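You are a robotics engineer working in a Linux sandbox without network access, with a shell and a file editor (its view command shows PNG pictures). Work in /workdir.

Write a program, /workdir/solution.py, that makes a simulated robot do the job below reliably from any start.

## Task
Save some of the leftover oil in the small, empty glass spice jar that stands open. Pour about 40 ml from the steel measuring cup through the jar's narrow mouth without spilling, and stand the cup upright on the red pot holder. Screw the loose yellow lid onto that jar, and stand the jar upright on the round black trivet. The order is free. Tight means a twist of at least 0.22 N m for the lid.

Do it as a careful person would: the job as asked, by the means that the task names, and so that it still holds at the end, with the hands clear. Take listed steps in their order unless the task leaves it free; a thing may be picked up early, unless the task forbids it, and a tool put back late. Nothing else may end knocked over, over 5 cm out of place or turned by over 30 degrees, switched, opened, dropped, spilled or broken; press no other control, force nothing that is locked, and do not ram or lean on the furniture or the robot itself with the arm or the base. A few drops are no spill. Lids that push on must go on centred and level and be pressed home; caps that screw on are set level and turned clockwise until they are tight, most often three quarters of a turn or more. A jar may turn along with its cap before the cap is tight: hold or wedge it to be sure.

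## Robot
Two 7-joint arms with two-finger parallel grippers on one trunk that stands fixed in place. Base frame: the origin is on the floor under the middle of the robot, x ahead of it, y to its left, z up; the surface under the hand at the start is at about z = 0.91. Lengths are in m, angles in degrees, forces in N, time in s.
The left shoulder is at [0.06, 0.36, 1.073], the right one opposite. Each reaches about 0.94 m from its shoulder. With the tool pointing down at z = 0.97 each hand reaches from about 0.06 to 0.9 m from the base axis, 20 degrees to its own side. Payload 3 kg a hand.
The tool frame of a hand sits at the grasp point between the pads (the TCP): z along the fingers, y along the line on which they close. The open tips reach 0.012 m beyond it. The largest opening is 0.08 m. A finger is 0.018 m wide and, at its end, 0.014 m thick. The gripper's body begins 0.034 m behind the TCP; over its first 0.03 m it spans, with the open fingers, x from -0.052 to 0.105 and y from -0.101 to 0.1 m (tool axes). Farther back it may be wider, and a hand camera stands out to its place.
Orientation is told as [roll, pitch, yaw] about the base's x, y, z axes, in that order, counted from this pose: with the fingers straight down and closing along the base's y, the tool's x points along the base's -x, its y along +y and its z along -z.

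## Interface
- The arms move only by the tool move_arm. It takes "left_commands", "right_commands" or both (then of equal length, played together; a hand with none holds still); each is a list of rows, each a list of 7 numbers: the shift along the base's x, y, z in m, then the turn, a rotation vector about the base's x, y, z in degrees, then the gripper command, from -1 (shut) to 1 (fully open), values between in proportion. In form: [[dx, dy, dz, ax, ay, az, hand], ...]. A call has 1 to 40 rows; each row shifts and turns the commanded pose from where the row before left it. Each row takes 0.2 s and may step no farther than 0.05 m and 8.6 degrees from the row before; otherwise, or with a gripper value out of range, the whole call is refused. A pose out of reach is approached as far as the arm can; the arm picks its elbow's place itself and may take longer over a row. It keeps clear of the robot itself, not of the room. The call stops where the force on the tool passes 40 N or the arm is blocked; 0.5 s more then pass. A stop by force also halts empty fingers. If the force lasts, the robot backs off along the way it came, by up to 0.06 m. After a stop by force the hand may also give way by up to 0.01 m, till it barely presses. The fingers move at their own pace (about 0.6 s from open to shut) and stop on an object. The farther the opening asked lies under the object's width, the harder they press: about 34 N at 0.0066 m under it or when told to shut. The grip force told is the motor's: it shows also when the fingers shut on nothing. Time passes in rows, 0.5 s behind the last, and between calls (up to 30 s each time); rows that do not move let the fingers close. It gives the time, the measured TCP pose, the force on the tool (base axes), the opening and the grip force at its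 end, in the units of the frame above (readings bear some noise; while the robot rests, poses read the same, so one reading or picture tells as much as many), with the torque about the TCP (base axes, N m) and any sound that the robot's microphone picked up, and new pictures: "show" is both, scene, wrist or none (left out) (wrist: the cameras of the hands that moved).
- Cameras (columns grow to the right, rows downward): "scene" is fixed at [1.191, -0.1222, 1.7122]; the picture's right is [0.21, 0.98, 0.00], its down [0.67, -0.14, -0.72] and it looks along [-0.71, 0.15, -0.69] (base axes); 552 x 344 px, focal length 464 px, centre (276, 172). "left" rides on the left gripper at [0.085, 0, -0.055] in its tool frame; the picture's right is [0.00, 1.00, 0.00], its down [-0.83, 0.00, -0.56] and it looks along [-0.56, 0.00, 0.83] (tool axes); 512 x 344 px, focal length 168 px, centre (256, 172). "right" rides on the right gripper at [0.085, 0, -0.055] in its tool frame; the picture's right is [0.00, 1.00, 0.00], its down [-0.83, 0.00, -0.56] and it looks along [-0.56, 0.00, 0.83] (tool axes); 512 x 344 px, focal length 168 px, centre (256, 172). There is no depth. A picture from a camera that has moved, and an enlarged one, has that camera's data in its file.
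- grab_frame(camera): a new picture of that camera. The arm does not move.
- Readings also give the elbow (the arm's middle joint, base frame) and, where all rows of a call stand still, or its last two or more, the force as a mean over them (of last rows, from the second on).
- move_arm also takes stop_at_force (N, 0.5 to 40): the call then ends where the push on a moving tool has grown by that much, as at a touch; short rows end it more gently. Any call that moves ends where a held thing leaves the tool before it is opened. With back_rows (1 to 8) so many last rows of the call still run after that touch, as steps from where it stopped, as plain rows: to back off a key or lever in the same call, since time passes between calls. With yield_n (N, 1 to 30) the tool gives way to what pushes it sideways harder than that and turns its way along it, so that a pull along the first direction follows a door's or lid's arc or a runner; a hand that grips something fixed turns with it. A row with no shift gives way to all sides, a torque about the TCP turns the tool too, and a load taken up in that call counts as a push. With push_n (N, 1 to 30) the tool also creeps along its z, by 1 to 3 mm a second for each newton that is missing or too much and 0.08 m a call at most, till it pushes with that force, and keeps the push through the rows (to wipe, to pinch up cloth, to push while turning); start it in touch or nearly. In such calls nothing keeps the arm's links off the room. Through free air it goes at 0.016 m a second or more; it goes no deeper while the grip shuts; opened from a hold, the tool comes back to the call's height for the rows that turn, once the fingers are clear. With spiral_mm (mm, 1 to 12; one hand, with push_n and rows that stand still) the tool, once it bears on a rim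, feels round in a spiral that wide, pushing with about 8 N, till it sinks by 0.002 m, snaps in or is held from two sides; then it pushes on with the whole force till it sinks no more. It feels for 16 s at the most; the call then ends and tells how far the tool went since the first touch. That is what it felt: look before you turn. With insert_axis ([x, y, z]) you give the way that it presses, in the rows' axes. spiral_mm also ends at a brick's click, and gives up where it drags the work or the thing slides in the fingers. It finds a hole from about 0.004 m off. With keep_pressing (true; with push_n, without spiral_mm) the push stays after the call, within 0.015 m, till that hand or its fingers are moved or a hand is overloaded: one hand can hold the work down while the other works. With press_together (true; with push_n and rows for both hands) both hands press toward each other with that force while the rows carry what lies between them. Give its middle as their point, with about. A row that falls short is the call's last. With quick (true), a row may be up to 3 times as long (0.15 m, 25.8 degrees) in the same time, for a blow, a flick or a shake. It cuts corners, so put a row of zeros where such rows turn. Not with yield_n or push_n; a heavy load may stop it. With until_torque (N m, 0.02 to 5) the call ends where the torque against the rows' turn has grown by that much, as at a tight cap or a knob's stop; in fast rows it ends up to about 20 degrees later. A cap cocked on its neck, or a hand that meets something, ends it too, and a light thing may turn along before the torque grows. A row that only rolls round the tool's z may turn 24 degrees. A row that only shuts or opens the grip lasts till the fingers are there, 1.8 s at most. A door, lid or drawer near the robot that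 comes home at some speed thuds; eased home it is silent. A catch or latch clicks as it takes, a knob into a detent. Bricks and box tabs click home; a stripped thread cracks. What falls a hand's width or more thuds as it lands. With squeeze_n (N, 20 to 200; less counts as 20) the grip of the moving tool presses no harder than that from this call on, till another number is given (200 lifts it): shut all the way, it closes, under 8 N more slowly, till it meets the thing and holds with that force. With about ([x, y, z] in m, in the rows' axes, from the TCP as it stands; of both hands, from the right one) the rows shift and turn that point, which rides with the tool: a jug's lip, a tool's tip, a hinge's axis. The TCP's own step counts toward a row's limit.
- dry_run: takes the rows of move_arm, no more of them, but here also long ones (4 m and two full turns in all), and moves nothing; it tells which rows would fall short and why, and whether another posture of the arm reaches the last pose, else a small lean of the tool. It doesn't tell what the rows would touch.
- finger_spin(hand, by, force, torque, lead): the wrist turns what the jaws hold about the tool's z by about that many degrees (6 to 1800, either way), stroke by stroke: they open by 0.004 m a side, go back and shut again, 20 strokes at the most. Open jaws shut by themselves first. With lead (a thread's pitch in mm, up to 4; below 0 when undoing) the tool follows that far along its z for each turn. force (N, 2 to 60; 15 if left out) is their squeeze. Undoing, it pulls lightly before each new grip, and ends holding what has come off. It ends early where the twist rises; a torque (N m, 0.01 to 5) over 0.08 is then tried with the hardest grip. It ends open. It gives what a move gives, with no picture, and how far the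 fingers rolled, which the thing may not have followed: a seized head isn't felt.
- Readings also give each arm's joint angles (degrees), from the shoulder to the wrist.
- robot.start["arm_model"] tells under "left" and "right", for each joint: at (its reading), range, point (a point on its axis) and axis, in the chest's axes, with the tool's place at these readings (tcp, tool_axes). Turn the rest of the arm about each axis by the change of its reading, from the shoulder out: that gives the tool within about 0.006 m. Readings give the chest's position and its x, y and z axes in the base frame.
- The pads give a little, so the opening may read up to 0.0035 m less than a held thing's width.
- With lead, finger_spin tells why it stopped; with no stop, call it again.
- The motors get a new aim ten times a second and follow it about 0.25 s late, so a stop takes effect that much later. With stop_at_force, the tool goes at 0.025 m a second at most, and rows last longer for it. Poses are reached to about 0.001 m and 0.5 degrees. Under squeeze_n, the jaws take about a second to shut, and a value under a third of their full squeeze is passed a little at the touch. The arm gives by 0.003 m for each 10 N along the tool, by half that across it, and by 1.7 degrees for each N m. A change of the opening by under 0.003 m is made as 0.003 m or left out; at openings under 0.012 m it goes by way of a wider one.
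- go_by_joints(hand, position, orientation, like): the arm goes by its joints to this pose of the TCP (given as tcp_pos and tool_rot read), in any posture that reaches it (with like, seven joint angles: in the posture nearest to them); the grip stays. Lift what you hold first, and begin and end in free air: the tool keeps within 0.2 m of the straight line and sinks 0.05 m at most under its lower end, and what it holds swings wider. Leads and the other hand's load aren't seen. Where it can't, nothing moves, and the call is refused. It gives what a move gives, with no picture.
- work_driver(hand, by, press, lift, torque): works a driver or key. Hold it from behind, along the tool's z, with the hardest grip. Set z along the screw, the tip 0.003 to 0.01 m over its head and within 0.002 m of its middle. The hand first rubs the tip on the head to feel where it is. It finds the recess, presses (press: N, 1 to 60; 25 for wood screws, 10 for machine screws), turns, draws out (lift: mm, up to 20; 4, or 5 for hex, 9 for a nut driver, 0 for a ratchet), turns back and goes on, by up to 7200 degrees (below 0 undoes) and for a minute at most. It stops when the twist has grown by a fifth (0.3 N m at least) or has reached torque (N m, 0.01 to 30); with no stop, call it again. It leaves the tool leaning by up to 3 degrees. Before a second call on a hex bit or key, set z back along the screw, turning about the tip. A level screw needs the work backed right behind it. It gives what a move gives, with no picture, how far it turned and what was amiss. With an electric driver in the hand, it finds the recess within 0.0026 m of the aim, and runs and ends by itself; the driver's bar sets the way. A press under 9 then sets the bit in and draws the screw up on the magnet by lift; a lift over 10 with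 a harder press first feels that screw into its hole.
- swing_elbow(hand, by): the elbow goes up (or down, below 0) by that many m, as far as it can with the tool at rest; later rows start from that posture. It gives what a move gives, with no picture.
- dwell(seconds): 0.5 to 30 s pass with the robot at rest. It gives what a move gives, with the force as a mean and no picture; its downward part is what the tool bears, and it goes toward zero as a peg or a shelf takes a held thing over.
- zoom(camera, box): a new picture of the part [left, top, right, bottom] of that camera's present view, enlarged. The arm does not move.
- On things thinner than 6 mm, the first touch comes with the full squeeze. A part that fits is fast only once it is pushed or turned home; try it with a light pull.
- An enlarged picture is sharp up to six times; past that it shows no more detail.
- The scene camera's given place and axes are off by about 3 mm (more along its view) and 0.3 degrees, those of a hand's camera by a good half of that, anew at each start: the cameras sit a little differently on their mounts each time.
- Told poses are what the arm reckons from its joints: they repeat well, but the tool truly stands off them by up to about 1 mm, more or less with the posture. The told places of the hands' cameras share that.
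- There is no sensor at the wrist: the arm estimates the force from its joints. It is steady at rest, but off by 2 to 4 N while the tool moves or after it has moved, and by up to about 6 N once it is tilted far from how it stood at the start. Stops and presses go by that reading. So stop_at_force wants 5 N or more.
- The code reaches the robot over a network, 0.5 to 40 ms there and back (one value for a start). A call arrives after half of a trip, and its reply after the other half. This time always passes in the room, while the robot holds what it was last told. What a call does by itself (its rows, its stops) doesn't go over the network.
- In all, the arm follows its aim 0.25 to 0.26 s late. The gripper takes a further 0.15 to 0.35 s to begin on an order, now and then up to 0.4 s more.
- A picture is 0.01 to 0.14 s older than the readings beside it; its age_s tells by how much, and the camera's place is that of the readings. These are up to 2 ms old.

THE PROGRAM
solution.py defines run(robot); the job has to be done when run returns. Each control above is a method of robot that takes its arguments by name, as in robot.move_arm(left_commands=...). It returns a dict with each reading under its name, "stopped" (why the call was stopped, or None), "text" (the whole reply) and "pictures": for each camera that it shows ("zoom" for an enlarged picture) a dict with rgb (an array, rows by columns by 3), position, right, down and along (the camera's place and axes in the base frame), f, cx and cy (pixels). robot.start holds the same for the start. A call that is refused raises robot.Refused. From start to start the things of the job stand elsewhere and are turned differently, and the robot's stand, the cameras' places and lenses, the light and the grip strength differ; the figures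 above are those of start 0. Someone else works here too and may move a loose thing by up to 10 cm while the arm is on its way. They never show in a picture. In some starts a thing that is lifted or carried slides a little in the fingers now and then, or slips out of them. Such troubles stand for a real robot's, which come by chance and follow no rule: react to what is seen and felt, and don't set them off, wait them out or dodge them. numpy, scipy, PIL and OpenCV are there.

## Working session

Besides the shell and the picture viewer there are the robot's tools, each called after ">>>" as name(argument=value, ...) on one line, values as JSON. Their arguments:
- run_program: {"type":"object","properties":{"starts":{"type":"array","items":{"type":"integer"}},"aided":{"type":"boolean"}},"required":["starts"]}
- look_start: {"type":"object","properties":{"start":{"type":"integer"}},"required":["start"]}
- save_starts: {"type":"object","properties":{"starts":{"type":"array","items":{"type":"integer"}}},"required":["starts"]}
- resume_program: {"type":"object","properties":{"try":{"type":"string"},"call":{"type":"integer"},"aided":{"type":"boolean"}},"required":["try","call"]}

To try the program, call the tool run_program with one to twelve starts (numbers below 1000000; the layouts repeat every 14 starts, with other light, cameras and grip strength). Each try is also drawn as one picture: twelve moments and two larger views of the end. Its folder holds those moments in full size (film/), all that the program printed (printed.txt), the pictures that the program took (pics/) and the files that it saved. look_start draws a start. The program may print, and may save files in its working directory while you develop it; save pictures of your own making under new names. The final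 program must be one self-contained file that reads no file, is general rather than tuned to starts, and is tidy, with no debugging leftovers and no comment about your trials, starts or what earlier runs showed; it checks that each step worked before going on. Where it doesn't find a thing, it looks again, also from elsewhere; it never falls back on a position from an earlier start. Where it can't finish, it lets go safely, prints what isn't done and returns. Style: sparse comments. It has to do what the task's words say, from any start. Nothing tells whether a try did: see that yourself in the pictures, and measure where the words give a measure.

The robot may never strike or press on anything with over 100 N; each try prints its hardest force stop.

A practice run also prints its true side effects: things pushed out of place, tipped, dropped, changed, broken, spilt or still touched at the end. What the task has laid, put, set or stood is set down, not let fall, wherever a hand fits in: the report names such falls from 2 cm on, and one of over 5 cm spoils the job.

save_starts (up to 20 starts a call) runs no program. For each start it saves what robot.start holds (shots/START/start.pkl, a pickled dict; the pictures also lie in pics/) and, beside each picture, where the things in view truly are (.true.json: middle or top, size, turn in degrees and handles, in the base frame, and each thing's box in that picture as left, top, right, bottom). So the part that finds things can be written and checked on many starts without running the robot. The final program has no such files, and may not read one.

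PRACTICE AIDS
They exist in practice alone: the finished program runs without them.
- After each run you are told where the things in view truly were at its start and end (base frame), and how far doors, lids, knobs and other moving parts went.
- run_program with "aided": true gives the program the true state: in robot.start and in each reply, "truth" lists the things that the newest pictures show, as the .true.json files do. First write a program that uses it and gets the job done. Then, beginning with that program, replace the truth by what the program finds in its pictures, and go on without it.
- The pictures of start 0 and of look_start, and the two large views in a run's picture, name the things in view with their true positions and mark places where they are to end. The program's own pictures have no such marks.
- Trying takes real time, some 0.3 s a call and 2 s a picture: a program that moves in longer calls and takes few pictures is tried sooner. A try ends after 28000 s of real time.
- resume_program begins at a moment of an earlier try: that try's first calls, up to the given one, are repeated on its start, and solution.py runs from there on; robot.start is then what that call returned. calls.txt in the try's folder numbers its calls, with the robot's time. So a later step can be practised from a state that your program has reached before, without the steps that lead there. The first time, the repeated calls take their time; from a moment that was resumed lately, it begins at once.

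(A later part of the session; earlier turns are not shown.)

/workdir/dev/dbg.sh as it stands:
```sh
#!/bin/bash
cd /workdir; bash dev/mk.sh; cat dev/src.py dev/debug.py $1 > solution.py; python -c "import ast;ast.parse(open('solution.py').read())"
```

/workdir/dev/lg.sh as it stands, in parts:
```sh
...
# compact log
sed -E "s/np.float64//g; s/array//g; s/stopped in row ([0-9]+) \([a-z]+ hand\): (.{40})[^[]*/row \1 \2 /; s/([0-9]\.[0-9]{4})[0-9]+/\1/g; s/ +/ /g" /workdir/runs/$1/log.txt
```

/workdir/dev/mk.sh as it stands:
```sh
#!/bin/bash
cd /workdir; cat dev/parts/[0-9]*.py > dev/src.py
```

>>> resume_program(try="019_start0", call=159, aided=true)

```text
start 0: the program ran to its end; ended at 355 s after 16 calls; force stops 0; side effects: spice jar/cap is still touched; picture: runs/022_start0/film.png
truly, at the start (base frame, m): measuring cup middle [0.466, -0.008, 0.936], turned -79.0 degrees; paprika jar middle [0.683, 0.045, 0.96], turned 35.0 degrees; pot holder middle [0.484, -0.272, 0.916], turned -13.0 degrees; trivet top [0.718, 0.281, 0.928], turned 23.0 degrees; lid middle [0.52, 0.12, 0.919], turned 90.0 degrees; lid middle [0.54, -0.43, 1.004], turned 90.0 degrees; trivet middle [0.718, 0.281, 0.919], turned 23.0 degrees; oregano jar middle [0.54, -0.43, 0.96], turned 90.0 degrees
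truly, at the end (base frame, m): measuring cup middle [0.49, -0.239, 0.947], turned 75.0 degrees; paprika jar middle [0.561, 0.15, 1.08], turned -131.0 degrees; pot holder middle [0.484, -0.272, 0.916], turned -13.0 degrees; trivet top [0.718, 0.281, 0.928], turned 23.0 degrees; lid middle [0.561, 0.149, 1.124], turned -116.0 degrees; trivet middle [0.718, 0.281, 0.919], turned 23.0 degrees
truly, parts that move: heat dial turns from 0 (shut) to 180 (open) degrees: 0 at the start, 0 to 0 on the way, 0 at the end
```

```bash
cd /workdir; cat runs/021_start3/log.txt runs/022_start0/log.txt | sed -e 's/np.float64//g' | cut -c1-220
```

```text
slack -0.12
>> turn_until_tight [32]
       . left roll [-6.0, 2.0] {'show': 'scene', 'squeeze_n': 20} at [0.5603 0.1501 1.1302] yaw -1.1 w 0.0387 g 20.1 F [ 0.5 -0.5  0.3] Tz 0.1 0.17 t=371
   twist -0.04 Ryaw 94.68 {'jar': (-29.0, [0.56, 0.15, 1.081]), 'lid': (140.0, [0.56, 0.15, 1.125])} 169.0
       . left roll [-6.0, 2.0] {'show': 'scene', 'squeeze_n': 20} at [0.5604 0.1501 1.1303] yaw -7.0 w 0.0387 g 20.0 F [0.2 1.3 0.4] Tz 0.15 0.2 t=372
   twist -0.03 Ryaw 94.72 {'jar': (-29.0, [0.56, 0.15, 1.081]), 'lid': (134.0, [0.561, 0.15, 1.126])} 163.0
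       . left roll [-6.0, 2.0] {'show': 'scene', 'squeeze_n': 20} at [0.5604 0.1498 1.1303] yaw -12.7 w 0.0387 g 20.2 F [ 0.5 -1.3  0.2] Tz 0.25 0.13 t=373
   twist 0.06 Ryaw 94.63 {'jar': (-29.0, [0.56, 0.15, 1.081]), 'lid': (128.0, [0.561, 0.15, 1.126])} 157.0
       . left roll [-6.0, 2.0] {'show': 'scene', 'squeeze_n': 20} at [0.5602 0.1503 1.1302] yaw -18.5 w 0.0387 g 20.0 F [ 0. -1. -1.] Tz 0.42 0.12 t=374
   twist 0.15 Ryaw 94.84 {'jar': (-29.0, [0.56, 0.15, 1.081]), 'lid': (122.0, [0.56, 0.15, 1.126])} 151.0
       . left roll [-6.0, 2.0] {'show': 'scene', 'squeeze_n': 20} at [0.5604 0.1501 1.1301] yaw -24.6 w 0.0387 g 20.4 F [ 0.1  0.  -2.7] Tz 0.24 -0.05 t=375
   twist 0.14 Ryaw 94.52 {'jar': (-30.0, [0.56, 0.15, 1.081]), 'lid': (116.0, [0.561, 0.15, 1.125])} 146.0
       . left roll [-6.0, 2.0] {'show': 'scene', 'squeeze_n': 20} at [0.56   0.1506 1.1299] yaw -30.7 w 0.0387 g 20.5 F [-1.   0.6 -1.8] Tz 0.4 -0.04 t=376
   twist 0.22 Ryaw 94.31 {'jar': (-34.0, [0.56, 0.151, 1.081]), 'lid': (110.0, [0.56, 0.15, 1.125])} 144.0
       . left roll [-6.0, 2.0] {'show': 'scene', 'squeeze_n': 20} at [0.5596 0.1504 1.1304] yaw -36.9 w 0.0387 g 20.1 F [-1.9  0.3 -2.1] Tz -0.02 0.06 t=377
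   twist -0.04 Ryaw 94.51 {'jar': (-39.0, [0.559, 0.151, 1.081]), 'lid': (104.0, [0.56, 0.15, 1.126])} 143.0
       . left roll [-6.0, 2.0] {'show': 'scene', 'squeeze_n': 20} at [0.5595 0.1504 1.13  ] yaw -42.4 w 0.0387 g 20.0 F [-1.8  0.8 -0.7] Tz 0.53 -0.15 t=378
   twist 0.34 Ryaw 94.2 {'jar': (-40.0, [0.559, 0.151, 1.081]), 'lid': (98.0, [0.56, 0.15, 1.125])} 138.0
       . left roll [-6.0, 2.0] {'show': 'scene', 'squeeze_n': 20} at [0.5594 0.1505 1.1303] yaw -48.4 w 0.0387 g 20.1 F [-2.1 -0.2 -1.4] Tz 0.46 -0.13 t=380
   twist 0.3 Ryaw 94.11 {'jar': (-41.0, [0.559, 0.151, 1.081]), 'lid': (93.0, [0.56, 0.15, 1.126])} 134.0
       . left roll [-6.0, 2.0] {'show': 'scene', 'squeeze_n': 20} at [0.5598 0.1507 1.1303] yaw -54.3 w 0.0387 g 19.5 F [-0.8  0.1 -2.4] Tz 0.45 -0.14 t=381
   twist 0.3 Ryaw 94.13 {'jar': (-41.0, [0.559, 0.151, 1.081]), 'lid': (88.0, [0.56, 0.151, 1.126])} 129.0
       . left roll [-6.0, 2.0] {'show': 'scene', 'squeeze_n': 20} at [0.56   0.1503 1.1306] yaw -60.9 w 0.0385 g 19.6 F [ 0.3 -0.7 -1.6] Tz 0.59 -0.1 t=382
   twist 0.34 Ryaw 94.44 {'jar': (-41.0, [0.559, 0.152, 1.081]), 'lid': (88.0, [0.559, 0.152, 1.126])} 129.0
       . left roll [-6.0, 2.0] {'show': 'scene', 'squeeze_n': 20} at [0.5605 0.1498 1.1307] yaw -66.6 w 0.0381 g 18.7 F [-1.4 -1.  -2. ] Tz 0.67 -0.3 t=383
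   twist 0.48 Ryaw 94.09 {'jar': (-42.0, [0.559, 0.152, 1.081]), 'lid': (88.0, [0.56, 0.152, 1.126])} 130.0
       . left roll [-6.0, 2.0] {'show': 'scene', 'squeeze_n': 20} at [0.5598 0.1508 1.1302] yaw -72.8 w 0.0379 g 18.6 F [-0.5  1.5  0.3] Tz 0.7 -0.22 t=384
   twist 0.46 Ryaw 94.22 {'jar': (-48.0, [0.559, 0.153, 1.081]), 'lid': (82.0, [0.56, 0.153, 1.125])} 130.0
       . left roll [-6.0, 2.0] {'show': 'scene', 'squeeze_n': 20} at [0.5597 0.1494 1.1302] yaw -79.1 w 0.0379 g 18.6 F [-0.1 -0.6 -2. ] Tz 0.52 -0.1 t=385
   twist 0.31 Ryaw 94.14 {'jar': (-54.0, [0.559, 0.152, 1.081]), 'lid': (75.0, [0.559, 0.152, 1.125])} 129.0
       . left roll [-6.0, 2.0] {'show': 'scene', 'squeeze_n': 20} at [0.5598 0.1497 1.1304] yaw -84.5 w 0.0382 g 19.2 F [-0.4 -1.2 -1.6] Tz 0.71 -0.27 t=386
   twist 0.49 Ryaw 93.78 {'jar': (-56.0, [0.559, 0.152, 1.081]), 'lid': (73.0, [0.56, 0.152, 1.125])} 129.0
<< turn_until_tight True
       . right open_to [0.08] {} at [0.5594 0.15   1.0587] yaw 94.9 w 0.0796 g 0.1 F [ 0.4 -1.9 -1.2] Tz -0.02 0.25 t=388
       . left roll [1.0, 1.0] {'show': 'scene'} at [0.5603 0.1504 1.1306] yaw -83.9 w 0.0382 g 19.5 F [ 0.7 -0.1 -1.1] Tz 0.06 0.26 t=389
   twist -0.1 Ryaw 94.79 {'jar': (-56.0, [0.56, 0.152, 1.081]), 'lid': (74.0, [0.56, 0.152, 1.126])} 130.0
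slack -0.05500000000000001
>> turn_until_tight [32]
       . left roll [-6.0, 2.0] {'show': 'scene', 'squeeze_n': 20} at [0.5607 0.1503 1.1301] yaw -0.7 w 0.0381 g 21.0 F [ 1.  -0.9 -3.5] Tz 0.1 0.2 t=338
   twist -0.05 Ryaw 94.98 {'jar': (-126.0, [0.561, 0.15, 1.08]), 'lid': (-78.0, [0.561, 0.15, 1.125])} 48.0
       . left roll [-6.0, 2.0] {'show': 'scene', 'squeeze_n': 20} at [0.5607 0.1504 1.1301] yaw -6.9 w 0.0381 g 21.0 F [ 0.7 -1.5 -4.1] Tz 0.09 0.16 t=339
   twist -0.04 Ryaw 94.86 {'jar': (-126.0, [0.561, 0.15, 1.08]), 'lid': (-85.0, [0.561, 0.15, 1.125])} 41.0
       . left roll [-6.0, 2.0] {'show': 'scene', 'squeeze_n': 20} at [0.5609 0.1504 1.13  ] yaw -12.7 w 0.0381 g 20.8 F [-0.3 -2.2 -4. ] Tz 0.26 0.14 t=340
   twist 0.06 Ryaw 94.56 {'jar': (-126.0, [0.561, 0.15, 1.08]), 'lid': (-90.0, [0.561, 0.15, 1.124])} 36.0
       . left roll [-6.0, 2.0] {'show': 'scene', 'squeeze_n': 20} at [0.561  0.1505 1.1301] yaw -18.8 w 0.0381 g 20.4 F [ 1.6 -1.3 -3.9] Tz 0.2 0.06 t=341
   twist 0.07 Ryaw 94.45 {'jar': (-127.0, [0.561, 0.15, 1.08]), 'lid': (-96.0, [0.561, 0.15, 1.125])} 31.0
       . left roll [-6.0, 2.0] {'show': 'scene', 'squeeze_n': 20} at [0.561  0.1505 1.1296] yaw -24.7 w 0.0381 g 20.8 F [ 0.  -1.2 -4. ] Tz 0.33 -0.02 t=342
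   twist 0.18 Ryaw 94.36 {'jar': (-129.0, [0.561, 0.15, 1.079]), 'lid': (-102.0, [0.561, 0.15, 1.124])} 27.0
       . left roll [-6.0, 2.0] {'show': 'scene', 'squeeze_n': 20} at [0.561  0.1505 1.13  ] yaw -30.7 w 0.0381 g 20.6 F [ 0.5 -1.8 -2.8] Tz 0.45 -0.13 t=343
   twist 0.29 Ryaw 94.26 {'jar': (-129.0, [0.561, 0.15, 1.08]), 'lid': (-108.0, [0.561, 0.15, 1.124])} 21.0
       . left roll [-6.0, 2.0] {'show': 'scene', 'squeeze_n': 20} at [0.561  0.1504 1.1299] yaw -36.8 w 0.0381 g 20.3 F [-0.1 -1.7 -2.5] Tz 0.47 -0.21 t=344
   twist 0.34 Ryaw 94.16 {'jar': (-129.0, [0.561, 0.15, 1.08]), 'lid': (-114.0, [0.561, 0.15, 1.124])} 15.0
       . left roll [-6.0, 2.0] {'show': 'scene', 'squeeze_n': 20} at [0.5605 0.1504 1.1296] yaw -42.4 w 0.0381 g 21.9 F [-0.5  1.7 -2.2] Tz 0.59 -0.41 t=346
   twist 0.5 Ryaw 93.91 {'jar': (-131.0, [0.561, 0.15, 1.08]), 'lid': (-116.0, [0.562, 0.149, 1.124])} 15.0
       . left roll [-6.0, 2.0] {'show': 'scene', 'squeeze_n': 20} at [0.5603 0.1512 1.1298] yaw -48.5 w 0.0385 g 20.7 F [-0.8  0.  -1.7] Tz 0.48 -0.42 t=347
   twist 0.45 Ryaw 94.0 {'jar': (-131.0, [0.561, 0.15, 1.08]), 'lid': (-116.0, [0.561, 0.15, 1.124])} 15.0
       . left roll [-6.0, 2.0] {'show': 'scene', 'squeeze_n': 20} at [0.5605 0.1504 1.1296] yaw -54.8 w 0.0385 g 20.6 F [ 0.6  1.4 -2.6] Tz 0.7 -0.19 t=348
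   twist 0.44 Ryaw 94.4 {'jar': (-131.0, [0.561, 0.15, 1.08]), 'lid': (-115.0, [0.561, 0.15, 1.124])} 16.0
       . left roll [-6.0, 2.0] {'show': 'scene', 'squeeze_n': 20} at [0.5607 0.1507 1.1299] yaw -60.7 w 0.0381 g 19.5 F [ 0.1  0.7 -3.6] Tz 0.34 -0.04 t=349
   twist 0.19 Ryaw 94.4 {'jar': (-130.0, [0.561, 0.15, 1.08]), 'lid': (-115.0, [0.561, 0.15, 1.124])} 15.0
       . left roll [-6.0, 2.0] {'show': 'scene', 'squeeze_n': 20} at [0.5608 0.1511 1.1298] yaw -66.6 w 0.0381 g 18.9 F [ 0.  -0.2 -2.1] Tz 0.74 -0.32 t=350
   twist 0.53 Ryaw 94.0 {'jar': (-131.0, [0.561, 0.15, 1.08]), 'lid': (-116.0, [0.562, 0.15, 1.124])} 15.0
       . left roll [-6.0, 2.0] {'show': 'scene', 'squeeze_n': 20} at [0.5609 0.1503 1.13  ] yaw -72.2 w 0.0385 g 19.5 F [ 1.7  0.6 -3.4] Tz 0.77 -0.69 t=352
   twist 0.73 Ryaw 93.9 {'jar': (-131.0, [0.561, 0.15, 1.08]), 'lid': (-116.0, [0.561, 0.149, 1.124])} 15.0
<< turn_until_tight True
       . right open_to [0.08] {} at [0.5616 0.1506 1.057 ] yaw 94.8 w 0.0801 g 0.1 F [-1.2 -0.9  1.3] Tz 0.03 0.08 t=354
       . left roll [1.0, 1.0] {'show': 'scene'} at [0.5607 0.1503 1.1302] yaw -71.8 w 0.0381 g 33.4 F [ 0.8 -2.2 -3.1] Tz 0.12 0.1 t=355
   twist 0.01 Ryaw 94.7 {'jar': (-131.0, [0.561, 0.15, 1.08]), 'lid': (-116.0, [0.561, 0.149, 1.124])} 15.0
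```

```bash
cd /workdir; bash dev/dbg.sh; cat dev/lg.sh
```

```text
#!/bin/bash
# compact log
sed -E "s/np.float64//g; s/array//g; s/stopped in row ([0-9]+) \([a-z]+ hand\): (.{40})[^[]*/row \1 \2 /; s/([0-9]\.[0-9]{4})[0-9]+/\1/g; s/ +/ /g" /workdir/runs/$1/log.txt
```

>>> run_program(starts=[1,2,4,5,6,7,8,9,10,11,12,13], aided=true)

```text
start 1: the program ran to its end; ended at 544 s after 305 calls; force stops 0; side effects: none; picture: runs/023_start1/film.png
truly, at the start (base frame, m): measuring cup middle [0.679, -0.052, 0.936], turned 1.0 degrees; paprika jar middle [0.525, 0.224, 0.96], turned -126.0 degrees; pot holder middle [0.58, -0.29, 0.916], turned 90.0 degrees; trivet top [0.754, 0.271, 0.928], turned 148.0 degrees; lid middle [0.54, -0.43, 1.004], turned 90.0 degrees
truly, at the end (base frame, m): measuring cup middle [0.598, -0.241, 0.947], turned 75.0 degrees; paprika jar middle [0.65, 0.16, 0.96], turned -128.0 degrees; pot holder middle [0.58, -0.29, 0.916], turned 90.0 degrees; trivet top [0.754, 0.271, 0.928], turned 148.0 degrees; lid middle [0.54, -0.43, 1.004], turned 90.0 degrees; pepper mill middle [0.48, -0.65, 1.0], turned 90.0 degrees; salt shaker middle [0.53, -0.57, 0.954], turned 90.0 degrees; oregano jar middle [0.54, -0.43, 0.96], turned 90.0 degrees; hot sauce bottle middle [0.5, -0.75, 1.001], turned 90.0 degrees
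truly, parts that move: heat dial turns from 0 (shut) to 180 (open) degrees: 0 at the start, 0 to 0 on the way, 0 at the end; kitchen timer's dial turns from 0 (shut) to 355 (open) degrees: 0 at the start, 0 to 0 on the way, 0 at the end
Trying again: the jar is not under the lid.
Trying again: the jar is not under the lid.
Trying again: the jar is not under the lid.
Trying again: the jar is not under the lid.
Trying again: the jar is not under the lid.
Not done: screwing the lid on, standing the jar on the trivet.

start 2: the program ran to its end; ended at 379 s after 203 calls; force stops 0; side effects: none; picture: runs/023_start2/film.png
truly, at the start (base frame, m): measuring cup middle [0.684, -0.072, 0.936], turned -105.0 degrees; paprika jar middle [0.439, -0.032, 0.96], turned 164.0 degrees; pot holder middle [0.58, -0.34, 0.916], turned 90.0 degrees; trivet top [0.703, 0.206, 0.928], turned -98.0 degrees; lid middle [0.54, -0.48, 1.004], turned 90.0 degrees; lid middle [0.52, 0.07, 0.919], turned 90.0 degrees; oregano jar middle [0.54, -0.48, 0.96], turned 90.0 degrees; trivet middle [0.703, 0.206, 0.919], turned -98.0 degrees
truly, at the end (base frame, m): measuring cup middle [0.598, -0.292, 0.947], turned 75.0 degrees; paprika jar middle [0.725, 0.206, 0.978], turned 17.0 degrees; pot holder middle [0.58, -0.34, 0.916], turned 90.0 degrees; trivet top [0.703, 0.206, 0.928], turned -98.0 degrees; lid middle [0.54, -0.48, 1.004], turned 90.0 degrees; pepper mill middle [0.48, -0.7, 1.0], turned 90.0 degrees; oregano jar middle [0.54, -0.48, 0.96], turned 90.0 degrees; salt shaker middle [0.53, -0.62, 0.954], turned 90.0 degrees
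truly, parts that move: heat dial turns from 0 (shut) to 180 (open) degrees: 0 at the start, 0 to 0 on the way, 0 at the end; kitchen timer's dial turns from 0 (shut) to 355 (open) degrees: 0 at the start, 0 to 0 on the way, 0 at the end
Done.

start 4: the program ran to its end; ended at 364 s after 197 calls; force stops 0; side effects: none; picture: runs/023_start4/film.png
truly, at the start (base frame, m): measuring cup middle [0.442, 0.011, 0.936], turned 46.0 degrees; paprika jar middle [0.57, 0.062, 0.96], turned 164.0 degrees; pot holder middle [0.53, -0.24, 0.916], turned 90.0 degrees; trivet top [0.563, 0.347, 0.928], turned -110.0 degrees; trivet middle [0.563, 0.347, 0.919], turned -110.0 degrees; lid middle [0.49, -0.38, 1.004], turned 90.0 degrees; lid middle [0.47, 0.17, 0.919], turned 90.0 degrees; oregano jar middle [0.49, -0.38, 0.96], turned 90.0 degrees
truly, at the end (base frame, m): measuring cup middle [0.549, -0.194, 0.947], turned 75.0 degrees; paprika jar middle [0.585, 0.355, 0.978], turned -11.0 degrees; pot holder middle [0.53, -0.24, 0.916], turned 90.0 degrees; trivet top [0.563, 0.347, 0.928], turned -110.0 degrees; pepper mill middle [0.43, -0.6, 1.0], turned 90.0 degrees; lid middle [0.49, -0.38, 1.004], turned 90.0 degrees; salt shaker middle [0.48, -0.52, 0.954], turned 90.0 degrees; hot sauce bottle middle [0.45, -0.7, 1.001], turned 90.0 degrees; oregano jar middle [0.49, -0.38, 0.96], turned 90.0 degrees; lid middle [0.585, 0.355, 1.022], turned 54.0 degrees
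truly, parts that move: heat dial turns from 0 (shut) to 180 (open) degrees: 0 at the start, 0 to 0 on the way, 0 at the end; kitchen timer's dial turns from 0 (shut) to 355 (open) degrees: 0 at the start, 0 to 0 on the way, 0 at the end
Done.

start 5: the program ran to its end; ended at 435 s after 240 calls; force stops 0; side effects: none; picture: runs/023_start5/film.png
truly, at the start (base frame, m): measuring cup middle [0.603, -0.022, 0.936], turned -140.0 degrees; paprika jar middle [0.794, 0.037, 0.96], turned -113.0 degrees; pot holder middle [0.63, -0.29, 0.916], turned 90.0 degrees; trivet top [0.729, 0.235, 0.928], turned -14.0 degrees; lid middle [0.59, -0.43, 1.004], turned 90.0 degrees
truly, at the end (base frame, m): measuring cup middle [0.646, -0.243, 0.947], turned 75.0 degrees; paprika jar middle [0.728, 0.236, 0.978], turned 79.0 degrees; pot holder middle [0.63, -0.29, 0.916], turned 90.0 degrees; pepper mill middle [0.53, -0.65, 1.0], turned 90.0 degrees; lid middle [0.59, -0.43, 1.004], turned 90.0 degrees; salt shaker middle [0.58, -0.57, 0.954], turned 90.0 degrees; oregano jar middle [0.59, -0.43, 0.96], turned 90.0 degrees
truly, parts that move: heat dial turns from 0 (shut) to 180 (open) degrees: 0 at the start, 0 to 0 on the way, 0 at the end; kitchen timer's dial turns from 0 (shut) to 355 (open) degrees: 0 at the start, 0 to 0 on the way, 0 at the end
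Done.

start 6: the program ran to its end; ended at 410 s after 217 calls; force stops 0; side effects: none; picture: runs/023_start6/film.png
truly, at the start (base frame, m): measuring cup middle [0.455, -0.063, 0.936], turned -36.0 degrees; paprika jar middle [0.717, 0.169, 0.96], turned 18.0 degrees; pot holder middle [0.58, -0.29, 0.916], turned 90.0 degrees; trivet top [0.49, 0.274, 0.928], turned -156.0 degrees; trivet middle [0.49, 0.274, 0.919], turned -156.0 degrees; lid middle [0.54, -0.43, 1.004], turned 90.0 degrees; lid middle [0.52, 0.12, 0.919], turned 90.0 degrees; oregano jar middle [0.54, -0.43, 0.96], turned 90.0 degrees
truly, at the end (base frame, m): measuring cup middle [0.598, -0.247, 0.947], turned 75.0 degrees; paprika jar middle [0.493, 0.276, 0.978], turned -169.0 degrees; pot holder middle [0.58, -0.29, 0.916], turned 90.0 degrees; trivet top [0.49, 0.274, 0.928], turned -156.0 degrees; lid middle [0.5, -0.75, 1.087], turned 90.0 degrees; lid middle [0.54, -0.43, 1.004], turned 90.0 degrees; pepper mill middle [0.48, -0.65, 1.0], turned 90.0 degrees; lid middle [0.493, 0.276, 1.022], turned 127.0 degrees; salt shaker middle [0.53, -0.57, 0.954], turned 90.0 degrees; oregano jar middle [0.54, -0.43, 0.96], turned 90.0 degrees; hot sauce bottle middle [0.5, -0.75, 1.001], turned 90.0 degrees
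truly, parts that move: kitchen timer's dial turns from 0 (shut) to 355 (open) degrees: 0 at the start, 0 to 0 on the way, 0 at the end; heat dial turns from 0 (shut) to 180 (open) degrees: 0 at the start, 0 to 0 on the way, 0 at the end
Trying again: the jar is not under the cup.
Done.

start 7: the program ran to its end; ended at 394 s after 199 calls; force stops 0; side effects: none; picture: runs/023_start7/film.png
truly, at the start (base frame, m): measuring cup middle [0.551, -0.08, 0.936], turned -68.0 degrees; paprika jar middle [0.699, -0.009, 0.96], turned -30.0 degrees; pot holder middle [0.63, -0.29, 0.916], turned 90.0 degrees; trivet top [0.798, 0.217, 0.928], turned 83.0 degrees; lid middle [0.57, 0.12, 0.919], turned 90.0 degrees; trivet middle [0.798, 0.217, 0.919], turned 83.0 degrees; lid middle [0.59, -0.43, 1.004], turned 90.0 degrees
truly, at the end (base frame, m): measuring cup middle [0.649, -0.25, 0.947], turned 75.0 degrees; paprika jar middle [0.783, 0.223, 0.978], turned 162.0 degrees; pot holder middle [0.63, -0.29, 0.916], turned 90.0 degrees; trivet top [0.798, 0.217, 0.928], turned 83.0 degrees; pepper mill middle [0.53, -0.65, 1.0], turned 90.0 degrees; lid middle [0.59, -0.43, 1.004], turned 90.0 degrees; salt shaker middle [0.58, -0.57, 0.954], turned 90.0 degrees; oregano jar middle [0.59, -0.43, 0.96], turned 90.0 degrees
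truly, parts that move: heat dial turns from 0 (shut) to 180 (open) degrees: 0 at the start, 0 to 0 on the way, 0 at the end; kitchen timer's dial turns from 0 (shut) to 355 (open) degrees: 0 at the start, 0 to 0 on the way, 0 at the end
Done.

start 8: the program ran to its end; ended at 356 s after 197 calls; force stops 0; side effects: none; picture: runs/023_start8/film.png
truly, at the start (base frame, m): measuring cup middle [0.487, -0.132, 0.936], turned 3.0 degrees; paprika jar middle [0.564, 0.04, 0.96], turned -96.0 degrees; pot holder middle [0.58, -0.29, 0.916], turned 90.0 degrees; trivet top [0.623, 0.274, 0.928], turned 152.0 degrees; lid middle [0.54, -0.43, 1.004], turned 90.0 degrees; oregano jar middle [0.54, -0.43, 0.96], turned 90.0 degrees; lid middle [0.52, 0.12, 0.919], turned 90.0 degrees; trivet middle [0.623, 0.274, 0.919], turned 152.0 degrees
truly, at the end (base frame, m): measuring cup middle [0.599, -0.245, 0.947], turned 75.0 degrees; paprika jar middle [0.624, 0.274, 0.978], turned 71.0 degrees; pot holder middle [0.58, -0.29, 0.916], turned 90.0 degrees; trivet top [0.623, 0.274, 0.928], turned 152.0 degrees; lid middle [0.5, -0.75, 1.087], turned 90.0 degrees; lid middle [0.54, -0.43, 1.004], turned 90.0 degrees; pepper mill middle [0.48, -0.65, 1.0], turned 90.0 degrees; salt shaker middle [0.53, -0.57, 0.954], turned 90.0 degrees; oregano jar middle [0.54, -0.43, 0.96], turned 90.0 degrees; hot sauce bottle middle [0.5, -0.75, 1.001], turned 90.0 degrees
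truly, parts that move: heat dial turns from 0 (shut) to 180 (open) degrees: 0 at the start, 0 to 0 on the way, 0 at the end; kitchen timer's dial turns from 0 (shut) to 355 (open) degrees: 0 at the start, 0 to 0 on the way, 0 at the end
Done.

start 9: the program ran to its end; ended at 403 s after 219 calls; force stops 0; side effects: none; picture: runs/023_start9/film.png
truly, at the start (base frame, m): measuring cup middle [0.441, -0.02, 0.936], turned -75.0 degrees; paprika jar middle [0.553, 0.009, 0.96], turned 10.0 degrees; pot holder middle [0.58, -0.24, 0.916], turned 90.0 degrees; trivet top [0.715, 0.293, 0.928], turned 10.0 degrees; lid middle [0.54, -0.38, 1.004], turned 90.0 degrees; oregano jar middle [0.54, -0.38, 0.96], turned 90.0 degrees; lid middle [0.52, 0.17, 0.919], turned 90.0 degrees; trivet middle [0.715, 0.293, 0.919], turned 10.0 degrees; heat dial middle [0.957, -0.176, 0.978], turned to 0.0 degrees (shut 0.0, open 180.0); glass lid middle [0.765, -0.47, 0.949], turned 115.0 degrees; stoneware crock middle [1.0, -0.05, 1.043], turned -19.0 degrees
truly, at the end (base frame, m): measuring cup middle [0.602, -0.195, 0.947], turned 75.0 degrees; paprika jar middle [0.718, 0.28, 0.978], turned 165.0 degrees; pot holder middle [0.58, -0.24, 0.916], turned 90.0 degrees; trivet top [0.715, 0.293, 0.928], turned 10.0 degrees; lid middle [0.5, -0.7, 1.087], turned 90.0 degrees; pepper mill middle [0.48, -0.6, 1.0], turned 90.0 degrees; lid middle [0.54, -0.38, 1.004], turned 90.0 degrees; hot sauce bottle middle [0.5, -0.7, 1.001], turned 90.0 degrees; salt shaker middle [0.53, -0.52, 0.954], turned 90.0 degrees; oregano jar middle [0.54, -0.38, 0.96], turned 90.0 degrees
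truly, parts that move: heat dial turns from 0 (shut) to 180 (open) degrees: 0 at the start, 0 to 0 on the way, 0 at the end; kitchen timer's dial turns from 0 (shut) to 355 (open) degrees: 0 at the start, 0 to 0 on the way, 0 at the end
Done.

start 10: the program ran to its end; ended at 442 s after 263 calls; force stops 0; side effects: none; picture: runs/023_start10/film.png
truly, at the start (base frame, m): measuring cup middle [0.583, -0.082, 0.936], turned -122.0 degrees; paprika jar middle [0.758, -0.015, 0.96], turned -18.0 degrees; pot holder middle [0.63, -0.29, 0.916], turned 90.0 degrees; trivet top [0.77, 0.26, 0.928], turned 64.0 degrees; lid middle [0.59, -0.43, 1.004], turned 90.0 degrees; lid middle [0.57, 0.12, 0.919], turned 90.0 degrees; oregano jar middle [0.59, -0.43, 0.96], turned 90.0 degrees; trivet middle [0.77, 0.26, 0.919], turned 64.0 degrees
truly, at the end (base frame, m): measuring cup middle [0.648, -0.247, 0.947], turned 75.0 degrees; paprika jar middle [0.698, 0.041, 0.96], turned -16.0 degrees; pot holder middle [0.63, -0.29, 0.916], turned 90.0 degrees; trivet top [0.77, 0.26, 0.928], turned 64.0 degrees; pepper mill middle [0.53, -0.65, 1.0], turned 90.0 degrees; lid middle [0.59, -0.43, 1.004], turned 90.0 degrees; salt shaker middle [0.58, -0.57, 0.954], turned 90.0 degrees; oregano jar middle [0.59, -0.43, 0.96], turned 90.0 degrees; hot sauce bottle middle [0.55, -0.75, 1.001], turned 90.0 degrees
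truly, parts that move: heat dial turns from 0 (shut) to 180 (open) degrees: 0 at the start, 0 to 0 on the way, 0 at the end
Trying again: the cup could not be held over the jar.
Trying again: the cup could not be held over the jar.
Trying again: the right hand did not get where it should.
Trying again: the cup could not be held over the jar.
Trying again: the cup could not be held over the jar.
Not done: pouring the oil, standing the cup on the pot holder, screwing the lid on, standing the jar on the trivet.

start 11: the program ran to its end; ended at 416 s after 221 calls; force stops 0; side effects: none; picture: runs/023_start11/film.png
truly, at the start (base frame, m): measuring cup middle [0.659, -0.057, 0.936], turned 105.0 degrees; paprika jar middle [0.768, 0.04, 0.96], turned -100.0 degrees; pot holder middle [0.63, -0.29, 0.916], turned 90.0 degrees; trivet top [0.747, 0.253, 0.928], turned 71.0 degrees; lid middle [0.57, 0.12, 0.919], turned 90.0 degrees; trivet middle [0.747, 0.253, 0.919], turned 71.0 degrees
truly, at the end (base frame, m): measuring cup middle [0.648, -0.245, 0.947], turned 75.0 degrees; paprika jar middle [0.752, 0.252, 0.978], turned 63.0 degrees; pot holder middle [0.63, -0.29, 0.916], turned 90.0 degrees; pepper mill middle [0.53, -0.65, 1.0], turned 90.0 degrees; lid middle [0.59, -0.43, 1.004], turned 90.0 degrees; salt shaker middle [0.58, -0.57, 0.954], turned 90.0 degrees; oregano jar middle [0.59, -0.43, 0.96], turned 90.0 degrees
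truly, parts that move: heat dial turns from 0 (shut) to 180 (open) degrees: 0 at the start, 0 to 0 on the way, 0 at the end; kitchen timer's dial turns from 0 (shut) to 355 (open) degrees: 0 at the start, 0 to 0 on the way, 0 at the end
Done.

start 12: the program ran to its end; ended at 430 s after 239 calls; force stops 0; side effects: none; picture: runs/023_start12/film.png
truly, at the start (base frame, m): measuring cup middle [0.74, -0.129, 0.936], turned -126.0 degrees; paprika jar middle [0.787, 0.09, 0.96], turned 98.0 degrees; pot holder middle [0.63, -0.34, 0.916], turned 90.0 degrees; trivet top [0.669, 0.244, 0.928], turned -8.0 degrees; lid middle [0.59, -0.48, 1.004], turned 90.0 degrees; lid middle [0.57, 0.07, 0.919], turned 90.0 degrees; trivet middle [0.669, 0.244, 0.919], turned -8.0 degrees; oregano jar middle [0.59, -0.48, 0.96], turned 90.0 degrees
truly, at the end (base frame, m): measuring cup middle [0.651, -0.297, 0.947], turned 75.0 degrees; paprika jar middle [0.672, 0.245, 0.978], turned -77.0 degrees; pot holder middle [0.63, -0.34, 0.916], turned 90.0 degrees; trivet top [0.669, 0.244, 0.928], turned -8.0 degrees; lid middle [0.59, -0.48, 1.004], turned 90.0 degrees; pepper mill middle [0.53, -0.7, 1.0], turned 90.0 degrees; oregano jar middle [0.59, -0.48, 0.96], turned 90.0 degrees; salt shaker middle [0.58, -0.62, 0.954], turned 90.0 degrees
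truly, parts that move: heat dial turns from 0 (shut) to 180 (open) degrees: 0 at the start, 0 to 0 on the way, 0 at the end; kitchen timer's dial turns from 0 (shut) to 355 (open) degrees: 0 at the start, 0 to 0 on the way, 0 at the end
Done.

start 13: the program ran to its end; ended at 368 s after 196 calls; force stops 0; side effects: none; picture: runs/023_start13/film.png
truly, at the start (base frame, m): measuring cup middle [0.485, -0.022, 0.936], turned -90.0 degrees; paprika jar middle [0.629, 0.002, 0.96], turned 162.0 degrees; pot holder middle [0.63, -0.29, 0.916], turned 90.0 degrees; trivet top [0.786, 0.239, 0.928], turned -107.0 degrees; lid middle [0.59, -0.43, 1.004], turned 90.0 degrees; oregano jar middle [0.59, -0.43, 0.96], turned 90.0 degrees; lid middle [0.57, 0.12, 0.919], turned 90.0 degrees; trivet middle [0.786, 0.239, 0.919], turned -107.0 degrees
truly, at the end (base frame, m): measuring cup middle [0.649, -0.249, 0.947], turned 75.0 degrees; paprika jar middle [0.78, 0.24, 0.978], turned 4.0 degrees; pot holder middle [0.63, -0.29, 0.916], turned 90.0 degrees; trivet top [0.786, 0.239, 0.928], turned -107.0 degrees; lid middle [0.55, -0.75, 1.087], turned 90.0 degrees; pepper mill middle [0.53, -0.65, 1.0], turned 90.0 degrees; lid middle [0.59, -0.43, 1.004], turned 90.0 degrees; salt shaker middle [0.58, -0.57, 0.954], turned 90.0 degrees; oregano jar middle [0.59, -0.43, 0.96], turned 90.0 degrees; hot sauce bottle middle [0.55, -0.75, 1.001], turned 90.0 degrees
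truly, parts that move: heat dial turns from 0 (shut) to 180 (open) degrees: 0 at the start, 0 to 0 on the way, 0 at the end; kitchen timer's dial turns from 0 (shut) to 355 (open) degrees: 0 at the start, 0 to 0 on the way, 0 at the end
Done.
```

```bash
cd /workdir; bash dev/lg.sh 023_start1 | grep -n -A14 ">> set_lid_on" | cut -c1-230 | head -50; echo; bash dev/lg.sh 023_start10 | grep -E "TROUBLE|!!|free_spot|>> tip|fit_jar |>> pour" | cut -c1-250 | head -60
```

```text
174:>> set_lid_on []
175->> see_held_lid []
176-[038] t=317 look left see_held_lid at [0.6502 0.1602 1.0499] yaw 47 {'cup': [0.598, -0.241, 0.947, 75.0, 1], 'jar': [0.65, 0.16, 0.96, -128.0, 0], 'lid': [0.65, 0.16, 1.045, 147.0, 1]}
177- fit_lid [0.01] -> (0.6759, ([0.6497, 0.1598, 1.0359]))
178-<< see_held_lid [0.0006 0.0001 0.014 ]
179-[039] t=318 look left set_lid_on at [0.6502 0.1602 1.0499] yaw 46 {'cup': [0.598, -0.241, 0.947, 75.0, 1], 'jar': [0.65, 0.16, 0.96, -128.0, 0], 'lid': [0.65, 0.16, 1.045, 147.0, 1]}
180- fit_jar [] -> (0.3852, ([0.6368, 0.146 , 0.91 ]))
181-TROUBLE the jar is not under the lid
182->> let_go []
183->> put_lid_back []
184- !! left move_arm row 6 the force on the tool changed by as much [] [0.5202 0.1195 0.9245] 0.038
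185- . left lower [0.9195] {'force': 5} at [0.5202 0.1195 0.9245] yaw 42.0 w 0.0380 g 41.2 F [-0.1 0.9 2.9] Tz 0.19 -0.02 t=327
186- . right open_to [0.08] {} at [ 0.33 -0.5197 1.2994] yaw 74.9 w 0.0800 g 0.0 F [-0.7 0.4 -0.9] Tz 0.2 -0.02 t=328
187- . left open_to [0.08] {} at [0.5203 0.1196 0.9245] yaw 42.1 w 0.0800 g 0.0 F [-0.1 1.1 2.2] Tz 0.2 -0.01 t=329
188->> find ['jar']
--
205:>> set_lid_on []
206->> see_held_lid []
207-[044] t=368 look left see_held_lid at [0.6496 0.1601 1.0502] yaw 46 {'cup': [0.598, -0.241, 0.947, 75.0, 1], 'jar': [0.65, 0.16, 0.96, -128.0, 0], 'lid': [0.65, 0.16, 1.044, -160.0, 0]}
208- fit_lid [0.01] -> (0.7330, ([0.6492, 0.1597, 1.0352]))
209-<< see_held_lid [0.0005 0. 0.015 ]
210-[045] t=369 look left set_lid_on at [0.6495 0.1601 1.0502] yaw 46 {'cup': [0.598, -0.241, 0.947, 75.0, 1], 'jar': [0.65, 0.16, 0.96, -128.0, 0], 'lid': [0.65, 0.16, 1.044, -160.0, 0]}
211- fit_jar [] -> (0.3858, ([0.6364, 0.1461, 0.91 ]))
212-TROUBLE the jar is not under the lid
213->> let_go []
214->> put_lid_back []
215- !! left move_arm row 6 the force on the tool changed by as much [] [0.5198 0.1194 0.9255] 0.0377
216- . left lower [0.9195] {'force': 5} at [0.5198 0.1194 0.9255] yaw 42.6 w 0.0377 g 40.8 F [-0.2 1.1 2.7] Tz 0.14 0.01 t=378
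217- . right open_to [0.08] {} at [ 0.33 -0.5197 1.2994] yaw 74.9 w 0.0800 g 0.0 F [-0.9 1.9 -1.1] Tz 0.14 0.02 t=378
218- . left open_to [0.08] {} at [0.5198 0.1195 0.9256] yaw 42.1 w 0.0800 g 0.1 F [-0.2 0.9 2.7] Tz 0.17 0.01 t=380
219->> find ['jar']
--
236:>> set_lid_on []
237->> see_held_lid []
238-[050] t=418 look left see_held_lid at [0.6501 0.1606 1.0502] yaw 47 {'cup': [0.598, -0.241, 0.947, 75.0, 1], 'jar': [0.65, 0.16, 0.96, -128.0, 0], 'lid': [0.651, 0.161, 1.044, -108.0, 0]}
239- fit_lid [0.01] -> (0.7076, ([0.6503, 0.1607, 1.0351]))
240-<< see_held_lid [-0.0002 -0.0001 0.0151]
241-[051] t=420 look left set_lid_on at [0.6501 0.1606 1.0502] yaw 47 {'cup': [0.598, -0.241, 0.947, 75.0, 1], 'jar': [0.65, 0.16, 0.96, -128.0, 0], 'lid': [0.651, 0.161, 1.044, -108.0, 0]}
242- fit_jar [] -> (0.3609, ([0.6363, 0.146 , 0.91 ]))
243-TROUBLE the jar is not under the lid
244->> let_go []
245->> put_lid_back []
246- !! left move_arm row 6 the force on the tool changed by as much [] [0.5197 0.1197 0.9255] 0.0377
247- . left lower [0.9195] {'force': 5} at [0.5197 0.1197 0.9255] yaw 42.2 w 0.0377 g 41.1 F [-0.2 0.3 1.8] Tz 0.27 -0.05 t=428
248- . right open_to [0.08] {} at [ 0.33 -0.5197 1.2995] yaw 74.9 w 0.0800 g 0.0 F [-0.4 1.7 -0.6] Tz 0.29 -0.04 t=429
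249- . left open_to [0.08] {} at [0.5195 0.1198 0.9254] yaw 42.2 w 0.0800 g 0.0 F [-1.3 0.5 1.9] Tz 0.25 -0.07 t=431
250->> find ['jar']
--
267:>> set_lid_on []
268->> see_held_lid []

 fit_jar [0.04] -> (0.9894, ([ 0.7581, -0.0162, 0.91 ]))
 fit_jar [0.04] -> (0.9828, ([ 0.7583, -0.016 , 0.91 ]))
 fit_jar [0.04] -> (0.9777, ([ 0.7582, -0.016 , 0.91 ]))
>> free_spot []
<< free_spot (([0.7 , 0.04, 0.91]), (0.006))
 fit_jar [] -> (0.8581, ([ 0.7567, -0.0152, 0.91 ]))
 fit_jar [] -> (0.7949, ([ 0.7573, -0.0154, 0.91 ]))
 !! left move_arm row 3 the force on the tool changed by as much [] [0.6997 0.0399 1.0077] 0.0323
 fit_jar [0.04] -> (0.9995, ([0.6983, 0.0405, 0.91 ]))
>> pour []
>> tip [11, 1.5]
>> tip [18, 1.5]
 !! right move_arm None ['right hand out of reach, approached as far as the arm can: row 8 (row 8: joint 1 at its end (1 is at the shoulder); short by 0.004 m and 1.0 degrees)'] [ 0.6774 -0.0311 1.0751] 0.0167
TROUBLE the cup could not be held over the jar
 fit_jar [0.04] -> (0.9996, ([0.6986, 0.0406, 0.91 ]))
>> pour []
>> tip [11, 1.5]
>> tip [18, 1.5]
>> tip [25, 1.5]
>> tip [32, 1.5]
 fit_jar [] -> (0.9174, ([0.6978, 0.0411, 0.91 ]))
>> tip [39, 1.5]
 fit_jar [] -> (0.9479, ([0.6979, 0.0411, 0.91 ]))
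>> tip [44.9071, 1.5]
TROUBLE the cup could not be held over the jar
 fit_jar [0.04] -> (0.9996, ([0.6985, 0.0403, 0.91 ]))
 !! right move_arm row 5 the held thing left the tool; the comman ['stopped in row 5 (right hand): the held thing left the tool; the commanded pose is now the measured one'] [ 0.651 -0.2363 1.0156] 0.0
TROUBLE the right hand did not get where it should
 fit_jar [0.04] -> (0.9995, ([0.6983, 0.0404, 0.91 ]))
>> pour []
>> tip [11, 1.5]
>> tip [18, 1.5]
 !! right move_arm None ['right hand out of reach, approached as far as the arm can: row 8 (row 8: joint 1 at its end (1 is at the shoulder); short by 0.004 m and 1.0 degrees)'] [ 0.6753 -0.0241 1.0767] 0.0168
TROUBLE the cup could not be held over the jar
 fit_jar [0.04] -> (0.9995, ([0.6984, 0.0404, 0.91 ]))
>> pour []
>> tip [11, 1.5]
>> tip [18, 1.5]
>> tip [25, 1.5]
>> tip [32, 1.5]
TROUBLE the cup could not be held over the jar
 !! right move_arm row 9 the force on the tool changed by as much [] [ 0.6519 -0.2325 0.971 ] 0.0169
```

```bash
cd /workdir; bash dev/lg.sh 023_start6 | grep -B22 -A6 "TROUBLE" | cut -c1-260; cat dev/show.py; for s in 1 2 4 5 6 7 8 9 10 11 12 13; do echo "== $s" $(bash dev/lg.sh 023_start$s | grep -E "IN_JAR|fit_jar_oil" | tr '\n' ' ') $(bash dev/lg.sh 023_start$s | grep -E "open_to \[0.0\]" | head -1 | grep -o "g [0-9.]*") rolls $(bash dev/lg.sh 023_start$s | grep -c "roll \[-6"); done
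```

```text
 fit_cup_oil [] -> (0.3916, (27.3081))
 fit_jar [] -> (0.6480, ([0.6911, 0.1477, 0.91 ]))
>> tip [(61.4961), 0.07]
[024] t=188 look right see_held_cup at [0.6641 0.0971 1.0561] yaw 220 {'cup': [0.685, 0.089, 1.044, -141.0, 62], 'jar': [0.69, 0.149, 0.96, 18.0, 0], 'lid': [0.52, 0.12, 0.919, 90.0, 0]}
 fit_held_cup [] -> ((0.9399), ([ 0.0533, 0.0001, -0.0002]), 1.5388)
 fit_cup_oil [] -> (0.4158, (22.3609))
 fit_jar [] -> (0.5742, ([0.6913, 0.1474, 0.91 ]))
>> tip [(63.9171), 0.07]
[025] t=198 look right see_held_cup at [0.6641 0.0969 1.0561] yaw 220 {'cup': [0.685, 0.088, 1.045, -141.0, 64], 'jar': [0.69, 0.149, 0.96, 18.0, 0], 'lid': [0.52, 0.12, 0.919, 90.0, 0]}
 fit_held_cup [] -> ((0.9396), ([ 0.0533, 0.0002, -0.0002]), 1.5384)
 fit_cup_oil [] -> (0.4075, (20.9825))
 fit_jar [] -> (0.5118, ([0.6913, 0.1477, 0.91 ]))
>> tip [(66.3382), 0.07]
[026] t=207 look right see_held_cup at [0.6624 0.0989 1.0557] yaw 220 {'cup': [0.684, 0.09, 1.046, -141.0, 67], 'jar': [0.69, 0.149, 0.96, 18.0, 0], 'lid': [0.52, 0.12, 0.919, 90.0, 0]}
 fit_held_cup [] -> ((0.9062), ([0.0536, 0.0002, 0.0001]), 2.3370)
 fit_cup_oil [] -> (0.3774, (16.1782))
 fit_jar [] -> (0.5723, ([0.6911, 0.1477, 0.91 ]))
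>> tip [(68.7593), 0.07]
[027] t=217 look right see_held_cup at [0.6606 0.0994 1.0558] yaw 221 {'cup': [0.683, 0.091, 1.047, -140.0, 69], 'jar': [0.69, 0.149, 0.96, 18.0, 0], 'lid': [0.52, 0.12, 0.919, 90.0, 0]}
 fit_held_cup [] -> ((0.9321), ([ 0.0533, 0.0001, -0.0002]), 1.4279)
 fit_cup_oil [] -> (0.3874, (13.3603))
 fit_jar [] -> (0.4931, ([0.6913, 0.1476, 0.91 ]))
TROUBLE the jar is not under the cup
>> let_go []
>> put_cup_down []
>> see_pad_from_afar []
 candidates ['pad'] -> [(0.6724, ([ 0.595 , -0.2825])), (0.3921, ([ 0.5575, -0.3175])), (0.3835, ([ 0.5575, -0.2475]))]
<< see_pad_from_afar True
[028] t=248 look right see_held_cup at [ 0.601 -0.2355 0.9962] yaw 75 {'cup': [0.598, -0.246, 0.973, 75.0, 0], 'jar': [0.69, 0.149, 0.96, 18.0, 0], 'lid': [0.52, 0.12, 0.919, 90.0, 0]}
import sys,pickle,numpy as np,cv2
from PIL import Image
def load(f):
    if f.endswith('.pkl'): return pickle.load(open(f,'rb'))['rgb']
    return np.array(Image.open(f).convert('RGB'))
def tile(ims,ncol,out='/workdir/dev/t.png',names=None,W=1600):
    w=W//ncol; h=int(w*344/512); o=[]
    for i,im in enumerate(ims):
        k=min(w/im.shape[1],h/im.shape[0]); im=cv2.resize(im,(int(im.shape[1]*k),int(im.shape[0]*k)),interpolation=cv2.INTER_AREA)
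        c=np.zeros((h,w,3),np.uint8); c[:im.shape[0],:im.shape[1]]=im
        if names: cv2.putText(c,names[i],(3,12),0,0.4,(255,255,0),1)
        o.append(c)
    while len(o)%ncol: o.append(o[0]*0)
    Image.fromarray(np.vstack([np.hstack(o[i:i+ncol]) for i in range(0,len(o),ncol)])).save(out)
if __name__=='__main__':
    fs=sys.argv[2:]; tile([load(f) for f in fs],int(sys.argv[1]),names=[f.replace('runs/','').replace('start','')[:-4] for f in fs])
== 1 IN_JAR by cup 39.5000 fit_jar_oil [] -> (0.7816, (40.2061)) g 38.6 rolls 0
== 2 IN_JAR by cup 39.5000 fit_jar_oil [] -> (0.7061, (40.7150)) g 38.7 rolls 15
== 4 IN_JAR by cup 39.5000 fit_jar_oil [] -> (0.7481, (36.6435)) g 33.8 rolls 12
== 5 IN_JAR by cup 39.4999 fit_jar_oil [] -> (0.7911, (39.6971)) g 42.9 rolls 11
== 6 IN_JAR by cup 39.5000 fit_jar_oil [] -> (0.7555, (40.7150)) g 21.1 rolls 10
== 7 IN_JAR by cup 39.5 fit_jar_oil [] -> (0.8082, (38.1703)) g 32.2 rolls 16
== 8 IN_JAR by cup 39.4999 fit_jar_oil [] -> (0.7794, (38.6792)) g 22.5 rolls 16
== 9 IN_JAR by cup 39.4999 fit_jar_oil [] -> (0.7764, (39.6971)) g 24.8 rolls 15
== 10 g 43.4 rolls 0
== 11 IN_JAR by cup 39.5 fit_jar_oil [] -> (0.8251, (40.7150)) g 22.4 rolls 16
== 12 IN_JAR by cup 39.4999 fit_jar_oil [] -> (0.7352, (39.1882)) g 43.2 rolls 31
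== 13 IN_JAR by cup 39.5 fit_jar_oil [] -> (0.7671, (38.6792)) g 30.1 rolls 13
```

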